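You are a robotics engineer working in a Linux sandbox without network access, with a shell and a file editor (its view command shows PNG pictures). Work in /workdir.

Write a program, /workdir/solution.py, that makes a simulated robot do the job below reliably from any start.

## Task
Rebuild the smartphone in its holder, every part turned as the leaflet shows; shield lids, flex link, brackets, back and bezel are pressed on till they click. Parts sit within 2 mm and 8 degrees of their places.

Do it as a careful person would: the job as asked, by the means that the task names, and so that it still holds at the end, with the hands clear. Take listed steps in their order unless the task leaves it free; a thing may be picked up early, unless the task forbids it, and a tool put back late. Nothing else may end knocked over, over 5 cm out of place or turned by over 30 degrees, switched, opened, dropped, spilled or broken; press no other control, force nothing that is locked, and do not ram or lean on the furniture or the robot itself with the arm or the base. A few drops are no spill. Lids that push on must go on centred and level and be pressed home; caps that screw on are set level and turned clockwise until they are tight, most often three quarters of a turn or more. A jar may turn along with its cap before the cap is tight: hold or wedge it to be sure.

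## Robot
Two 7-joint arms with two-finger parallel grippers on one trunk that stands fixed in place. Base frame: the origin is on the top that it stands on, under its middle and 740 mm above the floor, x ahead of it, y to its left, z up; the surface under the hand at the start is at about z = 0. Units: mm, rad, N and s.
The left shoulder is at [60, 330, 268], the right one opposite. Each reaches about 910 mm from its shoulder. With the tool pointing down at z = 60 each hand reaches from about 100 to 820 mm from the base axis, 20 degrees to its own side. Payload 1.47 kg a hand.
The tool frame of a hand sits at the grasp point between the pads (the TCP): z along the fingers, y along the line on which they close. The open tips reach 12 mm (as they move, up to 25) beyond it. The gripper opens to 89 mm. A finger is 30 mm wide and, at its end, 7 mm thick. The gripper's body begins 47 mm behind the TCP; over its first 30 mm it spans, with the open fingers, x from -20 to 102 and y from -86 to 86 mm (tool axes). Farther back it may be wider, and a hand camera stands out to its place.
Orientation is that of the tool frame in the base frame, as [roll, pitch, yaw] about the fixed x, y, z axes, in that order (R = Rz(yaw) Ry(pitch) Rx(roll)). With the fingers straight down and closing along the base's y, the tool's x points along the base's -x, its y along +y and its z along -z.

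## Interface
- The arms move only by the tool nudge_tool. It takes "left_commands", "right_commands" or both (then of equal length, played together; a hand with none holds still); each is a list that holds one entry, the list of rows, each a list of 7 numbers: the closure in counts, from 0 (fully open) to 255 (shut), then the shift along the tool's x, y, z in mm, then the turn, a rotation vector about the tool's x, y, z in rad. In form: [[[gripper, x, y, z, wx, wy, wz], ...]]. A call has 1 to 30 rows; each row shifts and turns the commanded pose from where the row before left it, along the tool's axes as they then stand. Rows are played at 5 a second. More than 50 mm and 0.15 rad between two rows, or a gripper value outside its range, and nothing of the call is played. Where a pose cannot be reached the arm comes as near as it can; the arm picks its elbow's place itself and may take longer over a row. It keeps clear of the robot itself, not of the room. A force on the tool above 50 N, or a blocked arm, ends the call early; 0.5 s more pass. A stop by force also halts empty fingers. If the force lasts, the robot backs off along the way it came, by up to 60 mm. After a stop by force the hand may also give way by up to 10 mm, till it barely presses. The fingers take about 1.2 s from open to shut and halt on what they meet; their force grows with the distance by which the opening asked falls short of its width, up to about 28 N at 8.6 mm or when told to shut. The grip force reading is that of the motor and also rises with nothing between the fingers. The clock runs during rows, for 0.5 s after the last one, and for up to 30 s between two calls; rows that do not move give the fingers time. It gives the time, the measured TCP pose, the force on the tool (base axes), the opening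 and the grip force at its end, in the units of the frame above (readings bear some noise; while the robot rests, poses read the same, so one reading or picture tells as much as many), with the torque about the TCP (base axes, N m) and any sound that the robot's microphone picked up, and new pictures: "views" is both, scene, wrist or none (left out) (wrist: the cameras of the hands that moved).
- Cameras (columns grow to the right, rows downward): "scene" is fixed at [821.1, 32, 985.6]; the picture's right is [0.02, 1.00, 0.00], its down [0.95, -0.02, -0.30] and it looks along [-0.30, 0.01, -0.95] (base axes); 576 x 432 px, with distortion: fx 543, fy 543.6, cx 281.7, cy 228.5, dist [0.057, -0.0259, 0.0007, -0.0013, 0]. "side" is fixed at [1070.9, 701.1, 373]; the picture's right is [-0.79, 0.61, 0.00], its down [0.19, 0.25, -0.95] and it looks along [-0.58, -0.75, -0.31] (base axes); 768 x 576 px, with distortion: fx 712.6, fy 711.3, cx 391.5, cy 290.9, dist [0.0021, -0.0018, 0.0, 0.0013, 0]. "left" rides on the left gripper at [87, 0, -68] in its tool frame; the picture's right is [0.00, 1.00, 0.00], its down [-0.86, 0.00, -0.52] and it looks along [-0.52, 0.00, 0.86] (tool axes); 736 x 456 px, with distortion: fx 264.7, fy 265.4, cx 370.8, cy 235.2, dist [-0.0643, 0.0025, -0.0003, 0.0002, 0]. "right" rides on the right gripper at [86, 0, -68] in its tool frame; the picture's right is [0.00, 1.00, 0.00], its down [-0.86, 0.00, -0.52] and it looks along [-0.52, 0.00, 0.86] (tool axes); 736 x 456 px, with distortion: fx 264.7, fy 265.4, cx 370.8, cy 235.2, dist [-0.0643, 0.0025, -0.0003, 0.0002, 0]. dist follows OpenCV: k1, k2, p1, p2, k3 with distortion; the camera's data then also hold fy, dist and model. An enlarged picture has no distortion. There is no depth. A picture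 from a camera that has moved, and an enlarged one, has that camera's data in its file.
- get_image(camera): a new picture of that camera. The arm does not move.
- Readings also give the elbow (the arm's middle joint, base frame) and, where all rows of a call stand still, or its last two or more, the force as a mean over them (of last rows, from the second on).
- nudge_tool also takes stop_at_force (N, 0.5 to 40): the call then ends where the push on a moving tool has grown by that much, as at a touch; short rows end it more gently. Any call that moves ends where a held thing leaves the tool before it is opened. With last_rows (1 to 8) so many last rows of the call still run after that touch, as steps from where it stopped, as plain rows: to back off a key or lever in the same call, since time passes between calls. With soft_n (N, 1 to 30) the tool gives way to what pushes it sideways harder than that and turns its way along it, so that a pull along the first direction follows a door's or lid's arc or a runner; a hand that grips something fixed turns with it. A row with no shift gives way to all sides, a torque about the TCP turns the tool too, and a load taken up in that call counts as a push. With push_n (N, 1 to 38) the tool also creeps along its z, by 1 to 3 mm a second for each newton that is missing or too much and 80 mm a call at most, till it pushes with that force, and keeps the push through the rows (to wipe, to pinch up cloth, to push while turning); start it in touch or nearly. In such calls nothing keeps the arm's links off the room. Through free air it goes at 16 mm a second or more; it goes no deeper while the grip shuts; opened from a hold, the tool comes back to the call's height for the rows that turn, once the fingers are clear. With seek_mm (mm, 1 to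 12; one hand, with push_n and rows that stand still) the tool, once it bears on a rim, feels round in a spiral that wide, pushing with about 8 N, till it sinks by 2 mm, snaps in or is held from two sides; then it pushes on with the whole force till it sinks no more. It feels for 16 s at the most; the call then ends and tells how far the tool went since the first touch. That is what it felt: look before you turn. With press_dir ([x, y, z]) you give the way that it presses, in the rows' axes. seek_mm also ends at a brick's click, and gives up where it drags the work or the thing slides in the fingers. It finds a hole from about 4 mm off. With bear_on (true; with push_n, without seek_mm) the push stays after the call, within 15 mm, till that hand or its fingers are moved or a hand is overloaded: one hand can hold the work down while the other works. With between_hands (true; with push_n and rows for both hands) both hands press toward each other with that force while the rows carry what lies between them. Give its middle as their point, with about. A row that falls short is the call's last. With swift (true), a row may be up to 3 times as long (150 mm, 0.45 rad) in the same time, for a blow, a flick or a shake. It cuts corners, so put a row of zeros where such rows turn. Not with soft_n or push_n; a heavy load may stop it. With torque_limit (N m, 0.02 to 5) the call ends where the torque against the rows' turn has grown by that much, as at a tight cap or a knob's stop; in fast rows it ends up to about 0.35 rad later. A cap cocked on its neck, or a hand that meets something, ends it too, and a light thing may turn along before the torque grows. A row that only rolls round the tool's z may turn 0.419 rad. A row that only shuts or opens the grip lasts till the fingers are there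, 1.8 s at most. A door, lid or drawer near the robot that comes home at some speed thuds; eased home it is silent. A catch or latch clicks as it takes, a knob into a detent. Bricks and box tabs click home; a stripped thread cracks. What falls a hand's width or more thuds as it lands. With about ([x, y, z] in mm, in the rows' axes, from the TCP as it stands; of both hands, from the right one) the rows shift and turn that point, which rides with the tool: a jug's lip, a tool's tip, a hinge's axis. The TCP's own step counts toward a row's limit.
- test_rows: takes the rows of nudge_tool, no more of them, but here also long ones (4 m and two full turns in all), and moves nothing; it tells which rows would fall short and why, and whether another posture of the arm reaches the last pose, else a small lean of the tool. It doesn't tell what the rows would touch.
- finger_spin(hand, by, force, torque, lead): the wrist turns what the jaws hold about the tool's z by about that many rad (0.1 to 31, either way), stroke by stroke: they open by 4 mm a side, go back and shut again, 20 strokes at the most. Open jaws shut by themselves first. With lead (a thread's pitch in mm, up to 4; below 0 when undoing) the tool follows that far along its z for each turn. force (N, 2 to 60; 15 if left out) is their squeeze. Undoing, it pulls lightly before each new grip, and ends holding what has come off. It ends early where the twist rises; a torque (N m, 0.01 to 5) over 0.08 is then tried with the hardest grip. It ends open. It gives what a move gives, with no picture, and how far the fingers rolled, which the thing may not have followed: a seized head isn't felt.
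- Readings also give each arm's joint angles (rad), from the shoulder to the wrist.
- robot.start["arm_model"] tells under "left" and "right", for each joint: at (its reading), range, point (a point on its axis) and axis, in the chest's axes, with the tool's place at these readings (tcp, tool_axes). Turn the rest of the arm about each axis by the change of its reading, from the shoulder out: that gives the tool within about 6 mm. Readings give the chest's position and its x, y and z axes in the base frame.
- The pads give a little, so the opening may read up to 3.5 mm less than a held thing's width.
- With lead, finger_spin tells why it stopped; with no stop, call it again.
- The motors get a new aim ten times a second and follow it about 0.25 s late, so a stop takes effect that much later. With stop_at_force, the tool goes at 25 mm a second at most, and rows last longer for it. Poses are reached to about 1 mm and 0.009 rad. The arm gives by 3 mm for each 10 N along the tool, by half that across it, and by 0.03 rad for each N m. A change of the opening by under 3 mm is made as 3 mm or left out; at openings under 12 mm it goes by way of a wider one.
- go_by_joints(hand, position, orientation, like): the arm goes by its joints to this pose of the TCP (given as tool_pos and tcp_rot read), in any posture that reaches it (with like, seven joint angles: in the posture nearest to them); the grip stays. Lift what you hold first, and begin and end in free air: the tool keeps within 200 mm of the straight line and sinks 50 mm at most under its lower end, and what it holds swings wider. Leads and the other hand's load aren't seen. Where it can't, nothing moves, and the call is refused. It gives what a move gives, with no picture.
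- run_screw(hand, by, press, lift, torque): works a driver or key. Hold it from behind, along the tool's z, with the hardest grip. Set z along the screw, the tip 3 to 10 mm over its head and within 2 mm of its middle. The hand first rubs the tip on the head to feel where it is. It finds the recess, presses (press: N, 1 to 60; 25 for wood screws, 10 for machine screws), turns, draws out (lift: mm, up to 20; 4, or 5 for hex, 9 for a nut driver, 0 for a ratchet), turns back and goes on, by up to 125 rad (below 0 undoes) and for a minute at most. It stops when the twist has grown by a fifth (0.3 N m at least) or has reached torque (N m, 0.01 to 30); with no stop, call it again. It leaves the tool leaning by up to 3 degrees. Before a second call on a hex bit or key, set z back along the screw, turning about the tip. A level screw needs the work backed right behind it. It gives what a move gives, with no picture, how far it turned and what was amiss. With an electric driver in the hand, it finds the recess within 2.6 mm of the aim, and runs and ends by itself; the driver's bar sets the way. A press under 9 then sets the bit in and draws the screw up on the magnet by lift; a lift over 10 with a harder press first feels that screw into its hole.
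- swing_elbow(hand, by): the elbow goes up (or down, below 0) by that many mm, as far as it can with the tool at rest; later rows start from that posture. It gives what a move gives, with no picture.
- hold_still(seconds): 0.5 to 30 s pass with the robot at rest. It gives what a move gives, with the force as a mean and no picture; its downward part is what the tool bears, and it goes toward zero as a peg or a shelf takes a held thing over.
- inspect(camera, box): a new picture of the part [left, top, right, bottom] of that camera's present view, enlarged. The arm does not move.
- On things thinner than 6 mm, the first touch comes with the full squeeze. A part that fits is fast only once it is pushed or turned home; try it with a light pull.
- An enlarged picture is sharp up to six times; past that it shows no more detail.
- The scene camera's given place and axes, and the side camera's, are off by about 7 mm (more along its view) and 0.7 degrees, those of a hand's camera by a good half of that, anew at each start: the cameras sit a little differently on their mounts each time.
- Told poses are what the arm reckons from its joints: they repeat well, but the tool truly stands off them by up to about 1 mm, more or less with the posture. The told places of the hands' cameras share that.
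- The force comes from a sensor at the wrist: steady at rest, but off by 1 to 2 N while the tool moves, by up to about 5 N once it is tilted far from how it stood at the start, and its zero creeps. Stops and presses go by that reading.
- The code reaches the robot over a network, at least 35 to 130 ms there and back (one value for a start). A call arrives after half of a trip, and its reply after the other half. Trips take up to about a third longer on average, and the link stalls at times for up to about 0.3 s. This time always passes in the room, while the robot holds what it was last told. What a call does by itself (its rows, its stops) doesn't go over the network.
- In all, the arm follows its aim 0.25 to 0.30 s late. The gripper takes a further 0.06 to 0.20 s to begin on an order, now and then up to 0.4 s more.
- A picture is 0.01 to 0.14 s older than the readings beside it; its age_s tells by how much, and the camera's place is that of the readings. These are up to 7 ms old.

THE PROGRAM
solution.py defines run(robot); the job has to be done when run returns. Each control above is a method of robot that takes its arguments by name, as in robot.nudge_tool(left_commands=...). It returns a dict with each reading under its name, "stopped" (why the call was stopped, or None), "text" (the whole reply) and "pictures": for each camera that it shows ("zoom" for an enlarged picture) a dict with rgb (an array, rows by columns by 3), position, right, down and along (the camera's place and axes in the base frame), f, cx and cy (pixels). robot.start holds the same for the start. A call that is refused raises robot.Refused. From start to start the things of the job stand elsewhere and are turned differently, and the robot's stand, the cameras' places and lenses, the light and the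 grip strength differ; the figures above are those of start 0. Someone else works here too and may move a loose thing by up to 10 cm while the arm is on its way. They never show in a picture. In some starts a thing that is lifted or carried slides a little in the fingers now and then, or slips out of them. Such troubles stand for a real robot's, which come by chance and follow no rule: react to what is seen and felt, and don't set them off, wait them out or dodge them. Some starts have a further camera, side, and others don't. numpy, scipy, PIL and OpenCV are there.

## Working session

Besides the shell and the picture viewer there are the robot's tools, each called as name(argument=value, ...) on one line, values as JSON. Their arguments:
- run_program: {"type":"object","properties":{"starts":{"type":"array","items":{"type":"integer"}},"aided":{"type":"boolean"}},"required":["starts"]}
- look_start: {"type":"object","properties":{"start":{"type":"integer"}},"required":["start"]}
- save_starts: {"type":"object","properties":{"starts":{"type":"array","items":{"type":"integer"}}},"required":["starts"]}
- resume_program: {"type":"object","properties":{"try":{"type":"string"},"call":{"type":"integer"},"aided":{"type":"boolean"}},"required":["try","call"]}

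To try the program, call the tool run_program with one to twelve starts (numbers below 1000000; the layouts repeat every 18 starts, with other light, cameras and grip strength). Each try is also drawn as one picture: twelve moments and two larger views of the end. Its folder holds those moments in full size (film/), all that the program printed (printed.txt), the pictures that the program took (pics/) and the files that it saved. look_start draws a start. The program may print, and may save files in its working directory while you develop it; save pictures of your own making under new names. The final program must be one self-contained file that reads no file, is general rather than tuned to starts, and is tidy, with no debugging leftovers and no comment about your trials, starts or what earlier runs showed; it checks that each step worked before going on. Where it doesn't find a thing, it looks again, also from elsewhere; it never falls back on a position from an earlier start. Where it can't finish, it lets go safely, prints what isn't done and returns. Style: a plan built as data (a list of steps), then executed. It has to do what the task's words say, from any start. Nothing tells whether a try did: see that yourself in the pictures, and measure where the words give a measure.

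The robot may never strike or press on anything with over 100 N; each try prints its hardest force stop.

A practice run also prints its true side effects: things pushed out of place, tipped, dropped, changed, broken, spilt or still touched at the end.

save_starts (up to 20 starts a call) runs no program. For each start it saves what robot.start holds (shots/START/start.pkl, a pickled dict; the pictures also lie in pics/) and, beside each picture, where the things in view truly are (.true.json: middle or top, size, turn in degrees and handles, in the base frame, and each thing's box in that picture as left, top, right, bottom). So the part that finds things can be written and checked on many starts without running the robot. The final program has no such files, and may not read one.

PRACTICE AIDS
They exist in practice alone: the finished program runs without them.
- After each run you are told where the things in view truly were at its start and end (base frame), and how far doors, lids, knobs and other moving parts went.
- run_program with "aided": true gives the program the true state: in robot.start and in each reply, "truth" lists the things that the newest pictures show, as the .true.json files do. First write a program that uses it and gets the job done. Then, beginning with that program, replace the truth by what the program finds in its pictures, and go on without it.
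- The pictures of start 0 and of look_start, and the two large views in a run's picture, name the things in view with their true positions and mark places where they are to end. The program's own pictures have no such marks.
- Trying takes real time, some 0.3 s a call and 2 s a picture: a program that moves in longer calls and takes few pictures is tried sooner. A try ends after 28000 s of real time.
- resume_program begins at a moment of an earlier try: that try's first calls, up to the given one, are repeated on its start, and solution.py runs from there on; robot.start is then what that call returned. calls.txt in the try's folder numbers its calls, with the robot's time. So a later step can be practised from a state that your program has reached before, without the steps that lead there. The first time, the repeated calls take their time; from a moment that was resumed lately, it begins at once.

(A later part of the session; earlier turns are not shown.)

```bash
cd /workdir && ls && wc -l src/* && cat b.sh build.sh
```

```text
b.sh
build.sh
chk.py
core.py
dev.py
dv.py
e1.py
ed.py
ep.sh
fit_cal.py
fit_frame.py
l.sh
lg.sh
lib0.py
lv.py
m_cal.py
m_leaf.py
m_parts.py
m_parts2.py
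m_parts3.py
mkres.py
old
pics
rg.sh
runs
shots
solution.py
src
start0
sv.py
t1.py
t2.py
t_seat.py
tmp
x_all.py
x_base.py
x_cal.py
x_cap.py
x_cfg.py
x_drag.py
x_drop.py
x_flip.py
x_grip.py
x_ins.py
x_lean.py
x_lib.py
x_none.py
x_probe.py
x_rel.py
x_resume.py
x_sur.py
   170 src/a_geom.py
   289 src/b_model.py
   170 src/c_parts.py
    64 src/d_0kin.py
   278 src/d_arm.py
   244 src/e_sight.py
   237 src/f_grasp.py
   223 src/g_bench.py
   234 src/h_stock.py
   485 src/i_job.py
    70 src/j_plan.py
  2464 total
cd /workdir; cat x_base.py $* > tmp/x.py; sh build.sh tmp/x.py; python -c "import solution"
cd /workdir; cat src/[a-y]_*.py > core.py; cat core.py $1 > solution.py
```

```bash
cd /workdir && ps aux | grep python | grep -v grep | head; cat src/h_stock.py src/i_job.py
```

```text
# ---------------------------------------------------------------- the loose parts

LIKELY, SURE, MARKED = 0.3, 0.5, 0.4
PATCH = 85


class Stock:
    """Finds the loose parts: a survey from high above gives leads, and a close look settles each of them."""

    def __init__(self, bench):
        self.bench = bench
        self.leads, self.spots, self.bare = [], [], []
        self.stands, self.whereabouts, self.fixtures, self.doubted = {}, {}, [], []
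        self.strict, self.elusive, self.wary = True, None, 0

    @property
    def wanted(self):
        return [part for part in PARTS if part not in self.bench.seated]

    def blocks(self, without):
        return [b for part, lead in sort_out(self.leads).items() if part is not without and lead.score > SURE
                for b in part.shape.blocks(lead.pose)]

    def forget(self, part):
        self.leads = [lead for lead in self.leads if lead.part is not part]

    def expect_near(self, part, place):
        """The part has left the place where it lay and is now somewhere round this one."""
        self.forget(part)
        self.whereabouts[part] = place

    def expect(self, part, pose):
        self.expect_near(part, pose.p)
        self.leads.append(Sighting(part, pose, 0.9))

    def clear(self, sighting):
        """Forget what was seen where the sighting is."""
        self.leads = [lead for lead in self.leads if not lead.rivals(sighting)]
        self.spots = [(place, view) for place, view in self.spots if not sighting.covers(place)]

    def take(self, sighting):
        """The part has been picked up; its stand, if it had one, stays behind."""
        part, pose = sighting.part, sighting.pose
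        self.clear(sighting)
        self.doubted, self.elusive = [], None
        self.fixtures = [place for place in self.fixtures if not sighting.covers(place)]
        if abs(pose.p[2] - STAND_HEIGHT - self.bench.mat) < 2 and pose.tilt < 0.07 and not self.bench.on_holder(pose.p):
            self.stands.setdefault(part, pose)
        self.expect(part, pose)

    def astray(self, place):
        """How far a place lies outside the inner part of the mat."""
        hull = cv2.convexHull(np.float32([spot[:2] for spot, _ in self.bare] or [self.bench.frame.p[:2]]))
        return max(0, -cv2.pointPolygonTest(hull, place[:2].tolist(), True))

    def may_be_stand(self, sighting):
        """Whether an empty stand may be what was seen; they are pale, and they stay where they are."""
        place = sighting.middle
        if sighting.pose.tilt < 1 or sighting.marks > MARKED:
            return False
        if sighting.part in self.whereabouts:
            return (any(apart(place, fixture) < 8 for fixture in self.fixtures)
                    or any(Sighting(part, pose, 1).covers(place) for part, pose in self.stands.items()))
        return abs(sighting.span[1] - STAND_HEIGHT - self.bench.mat) < 2.5 and self.astray(place) < 15

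    def doubt(self, sighting):
        """What speaks against a sighting: that it has led to nothing, or that it may be a stand."""
        failures = sum(apart(sighting.middle, other) < 6 for other in self.doubted)
        return 0.25 * self.may_be_stand(sighting) + 0.05 * min(3, failures) if self.strict else 0.015 * failures

    def survey(self, y):
        """Note the large parts, the small things and the bare places in the strip of table across y."""
        bench = self.bench
        arm = bench.use(bench.arms[int(y < 0)])
        view = bench.overview(y, STRIP + 30)
        middle, half = np.array([(NEAR + FAR) / 2, y, bench.mat]), np.array([(FAR - NEAR) / 2, STRIP + 5])
        self.leads = [lead for lead in self.leads if abs(lead.middle[1] - y) > STRIP - 10]
        self.spots, self.bare = ([item for item in items if abs(item[0][1] - y) > STRIP] for items in (self.spots, self.bare))
        for part in self.wanted:
            if part.large:
                self.leads += recognise([view], part, middle + (STAND_HEIGHT + part.shape.middle[2]) * Z, half - (20, 0))
        plan = Plan(view, middle + 4 * Z, half + 25, 1.0)
        self.bare += [(place, room) for place, room in plan.bare(12) if abs(place[1] - y) <= STRIP]
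        known = FRAME.blocks(bench.frame) + [part.shape.bounds(lead.pose) for part, lead in sort_out(self.leads).items()
                                             if part.large and lead.score > 0.65]
        places = [place for place in plan.spots(known) if np.all(np.abs(place - middle)[:2] < half)
                  and not (bench.on_holder(place) or bench.behind_leaflet(place))]
        places.sort(key=lambda place: place[1])
        self.fixtures += [] if self.whereabouts else places
        keep('over', view, y=y, spots=np.array(places), bare=self.bare)  # DEV
        while places:
            group = places[:1]
            for place in sorted(places[1:], key=lambda other: apart(other, group[0])):
                if np.all(np.ptp([*group, place], axis=0)[:2] < (135, 70)):
                    group.append(place)
            places = [place for place in places if not any(place is member for member in group)]
            zoom = arm.look(group, 22)
            keep('zoom', zoom, y=y, spots=np.array(group))  # DEV
            self.spots += [(place, zoom) for place in group]
            self.leads += [lead for place in group for part in self.wanted if not part.large
                           for lead in self.guess(part, place, zoom, LEVEL)]
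        self.leads = [lead for lead in self.leads if lead.score > LIKELY]
        log('survey', y, len(self.spots), [(l.part.name[:9], l.middle[:2].round(), round(l.score, 2)) for l in sort_out(self.leads).values() if abs(l.middle[1] - y) < 115])  # DEV

    def guess(self, part, place, view, band):
        """Leads for a part at a spot, on the mat or, if it is of the kind that comes on one, on a stand."""
        height = self.bench.mat + STAND_HEIGHT * (part.clicks or part.turns == 1) + part.shape.middle[2]
        return recognise([view], part, np.array([*place[:2], height]), max(12, part.shape.radius), band)

    def comb(self, part, place, spin=0.0):
        """Search the patch round a place, on the mat and on the holder, for a part that lies any way up."""
        bench = self.bench
        arm = bench.arm_for(place[1])
        arm.set_opening(FULL_WIDTH)
        place = np.array([*place[:2], bench.mat])
        arm.face(place, arm.outward(place) + spin + np.array([0, -0.8, 0.8, -1.6, 1.6]), 230 + part.shape.radius, 0.15)
        view = arm.look([place], PATCH + part.shape.radius)
        heights = (0, 12, FRAME_HEIGHT + 2) if bench.on_holder(place, PATCH) else (0,)
        leads = [lead for height in heights for band in (LEVEL, *ASKEW)
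                 for lead in recognise([view], part, place + (height + part.shape.middle[2]) * Z, PATCH, band, tries=3)
                 if lead.score > LIKELY and not bench.mistaken(lead)
                 and bench.on_holder(lead.middle, 10 if height else -10) == bool(height)]
        self.leads += [replace(lead, score=lead.score - apart(lead.middle, place) / 1000) for lead in leads]
        keep('comb', view, part=part.name, place=place)  # DEV
        log('comb', place, [(l.middle.round(), round(np.degrees(l.pose.tilt)), round(l.score, 2), self.doubt(l)) for l in sorted(leads, key=lambda l: -l.score)[:5]])  # DEV

    def searches(self, part, last):
        """Ever wider searches for a part that was last seen at a place."""
        lines = [line for stations in (STATIONS, OTHER_STATIONS) for line in sorted(stations, key=lambda y: abs(y - last[1]))]
        patches = [(x, y) for x in np.linspace(NEAR + 70, FAR - 70, 3) for y in np.arange(-560, 561, 160)]
        return [*(partial(self.comb, part, last, spin) for spin in (0, 1.5) if part in self.whereabouts),
                partial(self.survey, np.clip(last[1], -550, 550)), partial(self.comb, part, self.bench.frame.p),
                *(partial(self.survey, line) for line in lines[:6]),
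                *(partial(self.comb, part, patch) for patch in sorted(patches, key=partial(apart, last))[:6]),
                *(partial(self.survey, line) for line in lines[6:]),
                *(partial(self.comb, part, patch, 1.5) for patch in sorted(patches, key=partial(apart, last)))]

    def seek(self, part, wary):
        """The part's sighting from near by and the views behind it, or None; wary counts the setbacks in a row."""
        lead = max((lead for lead in self.leads if lead.part is part), key=lambda lead: lead.score, default=None)
        trusted = lead and lead.score > 0.65
        last = lead.middle if trusted else self.whereabouts.get(part, lead.middle if lead else self.bench.frame.p)
        self.wary, self.strict, tried = wary, part is not self.elusive, []
        found = self.follow(part, SURE, 1 if trusted else 3)
        if not (found or trusted or part in self.whereabouts):
            found = self.follow_odd(part, tried)
        searches = self.searches(part, last)
        for strict, search in [(True, search) for search in searches[:8 * self.strict]] + [(False, s) for s in searches]:
            if found:
                break
            self.strict, self.elusive = strict, None if strict else part
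            with suppress(Setback):
                search()
            found = self.follow(part, SURE) or self.follow_odd(part, tried)
        return found

    def follow_odd(self, part, tried):
        """Try the spots that nothing else explains for the part lying askew."""
        known = [lead for lead in sort_out(self.leads).values() if lead.score > 0.65]
        for place, view in self.spots:
            old = part in self.whereabouts and any(apart(place, fixture) < 3 for fixture in self.fixtures)
            if not (old or any(place is other for other in tried) or any(lead.covers(place, -1) for lead in known)):
                tried.append(place)
                self.leads += [lead for band in ASKEW for lead in self.guess(part, place, view, band)]
        return self.follow(part, LIKELY)

    def follow(self, part, least, count=3):
        """Look closely at the part's best leads."""
        def promise(lead):
            rival = max((other.score for other in self.leads if other.part is not part and other.rivals(lead)), default=0)
            return lead.score - self.doubt(lead) - max(0, rival - lead.score) * (1 if self.strict else 0.4)

        for _ in range(count):
            lead = max((lead for lead in self.leads if lead.part is part), key=promise, default=None)
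            if not lead or promise(lead) < least:
                return None
            with suppress(Setback):
                found = self.close_up(lead)
                if found:
                    return found

    def identify(self, views, parts, place, blocks, askew):
        """The best sighting of each part at a place; one lies face up if its marks show, and none lies below the table."""
        floor = self.bench.mat * self.bench.on_holder(place, 40)
        sightings = [sighting for part in parts for band in (LEVEL, *ASKEW * askew)
                     for sighting in recognise(views, part, place, 14, band, blocks, 3, floor)
                     if not self.bench.mistaken(sighting)]
        proven = [s for s in sightings if s.marks > MARKED and s.score > SURE]
        weighed = []
        for s in sightings:
            blank = s.marks <= MARKED and s.pose.tilt < 1
            outdone = any(p.part is s.part and (p.pose.tilt < 1 or p.score > s.score - 0.15) for p in proven)
            sunk = floor - 1.5 - s.span[0]
            odd = s.pose.tilt > 0.03 and (s.pose.tilt < 3.11 or bool(s.part.shape.marks))
            if s in proven or not (blank or outdone):
                weighed.append(replace(s, score=s.score - 0.08 * odd - 0.04 * max(0, sunk)))
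        return sort_out(weighed)

    def close_up(self, lead):
        """Settle what lies at a lead; gives the sighting and the views if it is the lead's part."""
        bench, part, place = self.bench, lead.part, lead.middle
        rivals = {part} | {other.part for other in self.leads if other.rivals(lead) and other.score > 0.4}
        self.leads = [other for other in self.leads if other.part is not part or not other.rivals(lead)]
        arm = bench.arm_for(place[1])
        arm.set_opening(min(FULL_WIDTH, 30 + part.shape.radius))
        blocks = bench.built(bench.frame) if bench.on_holder(place, 30) else []
        yaws = arm.outward(place) + np.roll([0, 0.8, -0.8, 1.6, -1.6, 2.4, -2.4], -(self.wary % 5))
        views, found = [], {}
        for slant in (0, 0.55, 0.55):
            arm.face(place, yaws, 140 + 40 * slant + part.shape.radius, slant, blocks=blocks)
            views.append(arm.look([place], part.shape.radius + 25))
            keep('close', views[-1], part=part.name, P=lead.pose)  # DEV
            if len(views) > 1 + bool(self.wary or not part.shape.marks):
                found = self.identify(views, rivals, place, blocks, len(views) > 2)
                log('  close', part.name, place, [(s.part.name[:9], s.middle, round(np.degrees(s.pose.tilt)), round(s.score, 2), self.doubt(s)) for s in found.values()])  # DEV
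                if part in found and found[part].score > 0.76:
                    break
            now = arm.outward(place) + wrap(heading(arm.aim) - arm.outward(place))
            yaws = now + (np.array([1.2, -1.2, 0.7, -0.7]) if slant else np.array([0, 0.8, -0.8, 1.6, -1.6]))
        found = {s.part: s for s in found.values() if s.score - self.doubt(s) > SURE - 0.07 * (not self.strict)}
        for sighting in found.values():
            self.clear(sighting)
        self.leads += [replace(s, score=s.score + 0.3) for s in found.values()]
        return (found[part], views) if part in found else None

    def bare_places(self, part, near, lane):
        """Places where the part can be set down with a lane of that length round it, the best first."""
        others = self.blocks(part) + FRAME.blocks(self.bench.frame)
        need = part.shape.radius + 28 + lane
        rated = [(max(0, need - min(room, *(b.distance(place) for b in others))) / 4 + apart(place, near) / 150, place)
                 for place, room in self.bare]
        return sorted(rated, key=lambda item: item[0])


# ---------------------------------------------------------------- fitting a part

ATTEMPTS = 24
HARDEST_PRESS = 40.0
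GIVE, SIDE_GIVE, SAG = 0.3, 0.15, 0.025      # mm for each N: the arm along and across the tool, and the holder
TIPPING, LANE = (1.25, 1.42, 1.6), 28.0


class Fitter:
    """Brings one part from wherever it lies into its seat."""

    def __init__(self, bench, stock, part):
        self.bench, self.stock, self.part = bench, stock, part
        self.held, self.failed, self.depth = None, [], part.depth
        self.moves = self.shoves = self.balks = self.doubts = self.pushes = self.presses = self.upsets = 0
< truncated lines 253-453 >
...le) and arm.width > grasp.width + grasp.gap - PICK_GAP + 1.5:
            arm.grip(grasp.width + grasp.gap)
            self.note_failure(soles, "the fingers caught something else")
        self.draw_out(sighting.pose)
        if not (arm.holding and arm.rise(10) and arm.holding):
            self.failed += [soles] * (self.depth > part.depth)
            self.depth = min(self.depth + 0.5, part.depth + 1)
            raise Setback("the fingers lost it")
        self.stock.take(sighting)
        self.failed, self.balks, self.doubts, self.pushes = [], 0, 0, 0
        if grasp.seat:
            if abs(arm.width - grasp.width) > 0.7:
                raise Setback("it sits askew in the fingers")
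            grip = Pose((grasp.body.x, grasp.body.y, 0))
            squared = turn(-wrap(self.held.yaw, np.pi / 2) * Z) @ self.held.R
            self.held = Pose((self.held @ grip).p * (1, 0, 1), squared) @ grip.inv
            self.sight_held(arm.look_at(part.shape, arm.pose @ self.held), first=True)

    def sight_held(self, view, first=False):
        """Measure the held part's pose, or check it. To the camera, a sag looks much like a slide along the fingers."""
        shape, pose, reaches = self.part.shape, view.tool @ self.held, (14, 7, 3, 2, 1.5)
        seen, score = fit([view], shape, pose, (1, 1, 1 if self.part is BACK else 0.05, 0.02, 0.02, 0.02), reaches)
        changed = score < 0.3 or np.linalg.norm(seen.p - pose.p) > (1.0 if first else 0.6)
        log('  held', view.tool.R.T @ (seen.p - pose.p), np.degrees(rotvec_of(seen.R @ pose.R.T)), round(score, 2), self.arm.width)  # DEV
        if changed:
            sagged = (fit([view], shape, pose.moved(-sag * Z), (0.15, 0.15, 1, 0.03, 0.03, 0.02), reaches) for sag in (1, 2, 3))
            seen, score = max((*sagged, (seen, score - 0.05)), key=lambda item: item[1])
            log('  SLID', view.tool.R.T @ (seen.p - pose.p), np.degrees(rotvec_of(seen.R @ pose.R.T)), round(score, 2))  # DEV
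        keep('held', view, part=self.part.name, P=seen)  # DEV
        if score < 0.3 or apart(seen.p, pose.p) > 2.5 or seen.tilt > pose.tilt + 0.1:
            raise Setback("it slid in the fingers")
        if first or changed:
            self.held = view.tool.inv @ seen

    def carry(self, goal, low):
        """Travel with the part; if it falls on the way, it is expected near the hand."""
        arm = self.arm
        try:
            arm.travel(goal, low)
        finally:
            if not arm.holding:
                self.stock.expect_near(self.part, (arm.pose @ self.held).p)
        if not arm.holding:
            raise Setback("it slipped out of the fingers")

    def stance(self, yaw, pitch, place):
        """The tool pose in which the held part, or else the hand, touches down at a place."""
        shape, tool = self.part.shape, upright(0, 0, 0, yaw, -pitch)
        bottom = min(lowest(tool), shape.bounds(tool @ self.held).corners()[:, 2].min())
        return tool.moved((*(place - (tool @ self.held)(shape.middle))[:2], place[2] - bottom))

    def tumble(self, tool):
        """The way in which the held part has to be toppled to lie face up; zero unless it stands on edge."""
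        up = (tool @ self.held).R[:, 2]
        return -unit(up * (1, 1, 0)) * (-0.7 < up[2] < 0.5)

    def resting_poses(self, tips):
        """The tool poses in which the held part may be set down, roughly the best first, each after its cost."""
        arm, stand, held = self.arm, self.stock.stands.get(self.part), upright(0, 0, 0, 0) @ self.held
        if stand and held.tilt < 0.3 and abs(wrap(held.yaw, np.pi / 2)) < 0.05:
            for yaw in stand.yaw - held.yaw + np.pi * np.arange(2):
                yield -1, self.stance(yaw, 0, stand.p)
        for pitch in TIPPING if tips else (0,):
            trial = self.stance(0, pitch, 0 * Z)
            lane = LANE * self.tumble(trial).any()
            if pitch <= min(TIPPING) or (lane and lowest(trial) > 1):
                places = self.stock.bare_places(self.part, arm.pose.p, lane)
                for cost, place in places[:30] + places[30::10]:
                    for wrist in (0, 0.5, -0.5, 1, -1, 1.5, -1.5):
                        tool = self.stance(arm.outward(place) + wrist, pitch, np.array([*place[:2], self.bench.mat]))
                        yield cost + 4 * (max(TIPPING) - pitch), tool.moved(-LANE * self.tumble(tool))

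    def set_aside(self, tips=False):
        """Set the held part down on its stand or on a bare place of the mat, with the hand tipped over if need be.

        A part that is left on its edge is let go on the move, so that it tumbles onto its underside.
        """
        arm, bench, part = self.arm, self.bench, self.part
        things = bench.built(bench.frame) + self.stock.blocks(part)
        things += [Block(Pose(place), np.full(3, 8)) for place, _ in self.stock.spots]
        best = np.inf, None
        for cost, tool in self.resting_poses(tips):
            if cost < best[0]:
                sweep = 3.5 * LANE * self.tumble(tool)
                hand = np.vstack([tool(HAND[:, :3]) + t * sweep for t in (0, 0.5, 1)])
                cost += max(0, 6 - min(np.min(thing.distance(hand) - np.tile(HAND[:, 3], 3)) for thing in things))
                if cost < best[0]:
                    cost += 2.5 * max(arm.strain(tool), arm.strain(tool.moved(sweep)) if sweep.any() else 0)
                    best = min(best, (cost, (tool, sweep)), key=lambda item: item[0])
        if not best[1]:
            raise Setback("there is no bare place for it")
        tool, sweep = best[1]
        log(' aside', round(best[0], 2), fmt(tool), sweep)  # DEV
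        self.moves += 1
        self.carry(tool.moved(8 * Z), tool)
        touched = arm.feel(16)
        log('  down', touched, arm.pose.p - tool.p, arm.read('force'), arm.read('joint angles'))  # DEV
        pose, opening = arm.pose @ self.held, min(FULL_WIDTH, arm.width + 6)
        if sweep.any():
            arm.rise(3)
            arm.play([arm.aim.moved(t * sweep / 4) for t in range(1, 5)], openings=(arm.opening, arm.opening, opening + 4))
            log('  swept', arm.reply['stopped'])  # DEV
        arm.grip(opening)
        if tips or sweep.any():
            self.stock.expect_near(part, pose(part.shape.middle) + sweep / 2)
        else:
            self.stock.expect(part, pose)
        arm.go(raised(arm.aim))

    def sight_goal(self, grasp, check=False):
        """The seat's exact pose in a new picture, or None where the holder has gone."""
        arm, bench, part, base = self.arm, self.bench, self.part, self.part.base
        view = arm.look_at(part.shape, arm.pose @ self.held, 30)
        if check:
            self.sight_held(view)
        blocks = part.shape.blocks(arm.pose @ self.held)
        frame = bench.sight_frame(view, blocks)
        if frame and base:
            seen, score = fit([view], base.shape, frame @ Pose(base.seat), (0.3, 0.3, 0.02, 0.001, 0.001, 0.01),
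                              (3, 2, 1.5), blocks + bench.built(frame, base))
            log('     base', fmt((frame @ Pose(base.seat)).inv @ seen), round(score, 2))  # DEV
            frame = seen @ Pose(base.seat).inv if score > 0.5 else frame
        if frame and check: keep('seat', view, part=part.name, P=arm.pose @ self.held, F=frame)  # DEV
        return frame and frame @ grasp.seat

    def over_seat(self, grasp, hover):
        """Carry the part over its seat; gives the seat's exact pose."""
        arm, bench = self.arm, self.bench
        for _ in range(2):
            tool = bench.frame @ grasp.seat @ self.held.inv
            self.carry(tool.moved((hover + 5) * Z), tool)
            seat = self.sight_goal(grasp, check=True)
            if seat:
                return seat
            bench.use(bench.other)
            try:
                bench.find_holder()
            finally:
                bench.use(arm)
        raise Setback("the holder keeps moving")

    def steer(self, grasp, seat, hover, tolerance):
        """Bring the held part exactly over its seat, by sight for the last bit; gives the seat's pose."""
        arm, part = self.arm, self.part
        for step in range(12):
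            goal = seat.moved(hover * Z)
            if part.misfit(arm.pose @ self.held, goal) < 0.6 and abs((arm.pose @ self.held).p[2] - goal.p[2]) < 1:
                seat = self.sight_goal(grasp) or seat
                log('     resight', goal.inv(seat.moved(hover * Z).p))  # DEV
                goal = seat.moved(hover * Z)
            misfit = part.misfit(arm.pose @ self.held, goal)
            shift, rotvec = best_step(arm.pose, self.held, goal, part)
            log('     steer', round(misfit, 2), shift, np.round(rotvec / ANGLE_STEP), arm.read('joint angles') if misfit > 1 else '')  # DEV
            if not arm.holding or not shift[2] and (misfit < tolerance + 0.015 * step or not np.any([shift, rotvec])):
                break
            arm.play([arm.aim.moved(shift, rotvec)], still=2, stop_at_force=4)
        return seat

    def lower(self, steps):
        """Sink by single millimetres till something is met, and ease off it again; gives the part's lowest pose."""
        arm, free = self.arm, self.arm.read("force")[2]
        for _ in range(steps):
            if arm.holding and arm.read("force")[2] - free < 1.5:
                arm.rise(-1)
        pose = arm.pose @ self.held
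        log('     force', round(arm.read("force")[2] - free, 1))  # DEV
        for _ in range(2):
            if arm.read("force")[2] - free > 0.8:
                arm.rise(1)
        return pose

    def put_in(self, grasp):
        """Lower the part into its seat as far as the fingers allow, and let it go."""
        arm, part = self.arm, self.part
        clear = max(part.rim, grasp.lift)
        hover = grasp.floor if grasp.floor > clear else clear + 1.5
        seat = self.over_seat(grasp, hover)
        self.stock.expect(part, seat)
        for attempt in range(5):
            tolerance = 0.15 + 0.04 * attempt
            seat = self.steer(grasp, seat, hover, tolerance)
            log('  steered', fmt(seat.inv @ arm.pose @ self.held))  # DEV
            if part.misfit(arm.pose @ self.held, seat) > 0.6 and arm.holding:
                continue
            pose = self.lower(int(np.clip(hover - grasp.floor + 0.5, 0, 7)))
            log('     down', (seat.inv @ pose).p, round(part.misfit(pose, seat), 2), 'eased', (seat.inv @ arm.pose @ self.held).p)  # DEV
            if (seat.inv @ pose).p[2] < part.rim - 0.9 or not arm.holding:
                break
            seat = self.sight_goal(grasp) or seat
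            log('     seen', (seat.inv @ arm.pose @ self.held).p, round(part.misfit(arm.pose @ self.held, seat), 2))  # DEV
            if part.misfit(arm.pose @ self.held, seat) < tolerance + 0.15 or attempt == 4:
                break
            arm.rise(1)
        arm.grip(grasp.width + RELEASE_GAP)
        arm.rise(25)

    def check(self):
        """See that the part is at its seat; gives how far off it is."""
        offset = self.bench.sight_seat(self.bench.examine(self.part), self.part)
        if offset > 2.6:
            raise Setback("it is not at its seat")
        return offset

    def push_home(self, pose):
        """Push a part that lies on the rim of its seat from the side, till it drops in."""
        arm, bench, part = self.arm, self.bench, self.part
        self.pushes += 1
        self.stock.expect(part, bench.frame @ Pose(part.seat))
        strokes = sorted(strokes_on(part, pose, bench.built()), key=lambda stroke: -stroke[0])[:12]
        merit, start, end = max(strokes, key=lambda stroke: stroke[0] - 0.3 * arm.strain(bench.frame @ stroke[1]))
        arm.set_opening(0)
        arm.travel((bench.frame @ start).moved(12 * Z), bench.frame @ start)
        frame = bench.sight_frame(arm.look_at(FRAME, bench.frame), part.shape.blocks(bench.frame @ pose))
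        if not frame:
            raise Setback("the holder has moved")
        start, end = frame @ start, frame @ end
        drop = np.floor(arm.tip_height - start.p[2] + tip_length(0))
        log('  push', fmt(Pose(part.seat).inv @ pose), round(merit, 2), fmt(frame.inv @ start), round(arm.tip_height - drop - frame.p[2], 2))  # DEV
        if arm.feel(drop, stride=1):
            raise Setback("the fingers met something")
        low, ahead, free = arm.aim, unit(end.p - start.p), arm.read("force")
        for _ in range(20):
            if (arm.pose.p - end.p) @ ahead > 0.2 * self.pushes or np.linalg.norm(arm.read("force") - free) > 6:
                break
            arm.go(arm.aim.moved(ahead), still=2)
            log('  pushed', round((arm.pose.p - end.p) @ ahead, 2), arm.read('force') - free, arm.reply['stopped'])  # DEV
        arm.go(low, low.moved(28 * Z), still=0)

    def press(self, spot):
        """Press with the shut fingers, ever harder if the part is to click; gives its height over its seat.

        The arm bends sideways under the load, so each step also gives way to the sideways force.
        """
        arm, part, frame = self.arm, self.part, self.bench.frame
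        top = np.add(part.seat, (*spot, part.top))
        options = sorted(presses_on(top, self.bench.built()), key=lambda option: -option[1])[:8]
        tool = frame @ max(options, key=lambda option: option[1] - 0.3 * arm.strain(frame @ option[0]))[0]
        arm.set_opening(0)
        arm.travel(tool.moved(7 * Z), tool)
        free = arm.read("force")
        arm.feel(10, stride=1)
        start, highest = arm.aim, 1.95 + 0.2 * self.presses if part.clicks else 2.8
        self.presses += 1
        for steps_left in range(14 if part.clicks else 1, -1, -1):
            force = arm.read("force") - free
            height = frame.inv((*arm.pose.p[:2], arm.tip_height))[2] - top[2] + SAG * force[2]
            step = min(2.0, GIVE * ((HARDEST_PRESS if part.clicks else 7) - force[2]))
            if start is arm.aim: log('     touch', round(height, 2), force)  # DEV
            if arm.heard or height > highest + 0.6 * (arm.aim is not start) or step < 0.5 or not steps_left:
                break
            arm.play([arm.aim.moved((*(1.5 * SIDE_GIVE * force[:2]), -step))], still=2)
        log('     press', round(height, 2), force, arm.heard, arm.reply['stopped'] or '')  # DEV
        arm.go(start, start.moved(25 * Z), still=0)
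        return height

    def settle(self):
        """Make sure that the part is home: by its click if it has one, else by sight."""
        offset = self.check()
        if self.part.clicks:
            heights = [self.press(spot) for spot in self.part.spots if not self.arm.heard]
            home = self.arm.heard or (self.doubts and max(heights) < 0.35)
        else:
            if 1.0 < offset < 1.9:
                self.press((0, 0))
                offset = self.check()
            home = offset < 1.0 + 0.3 * self.doubts
        if not home:
            raise Setback("it did not go home")
```

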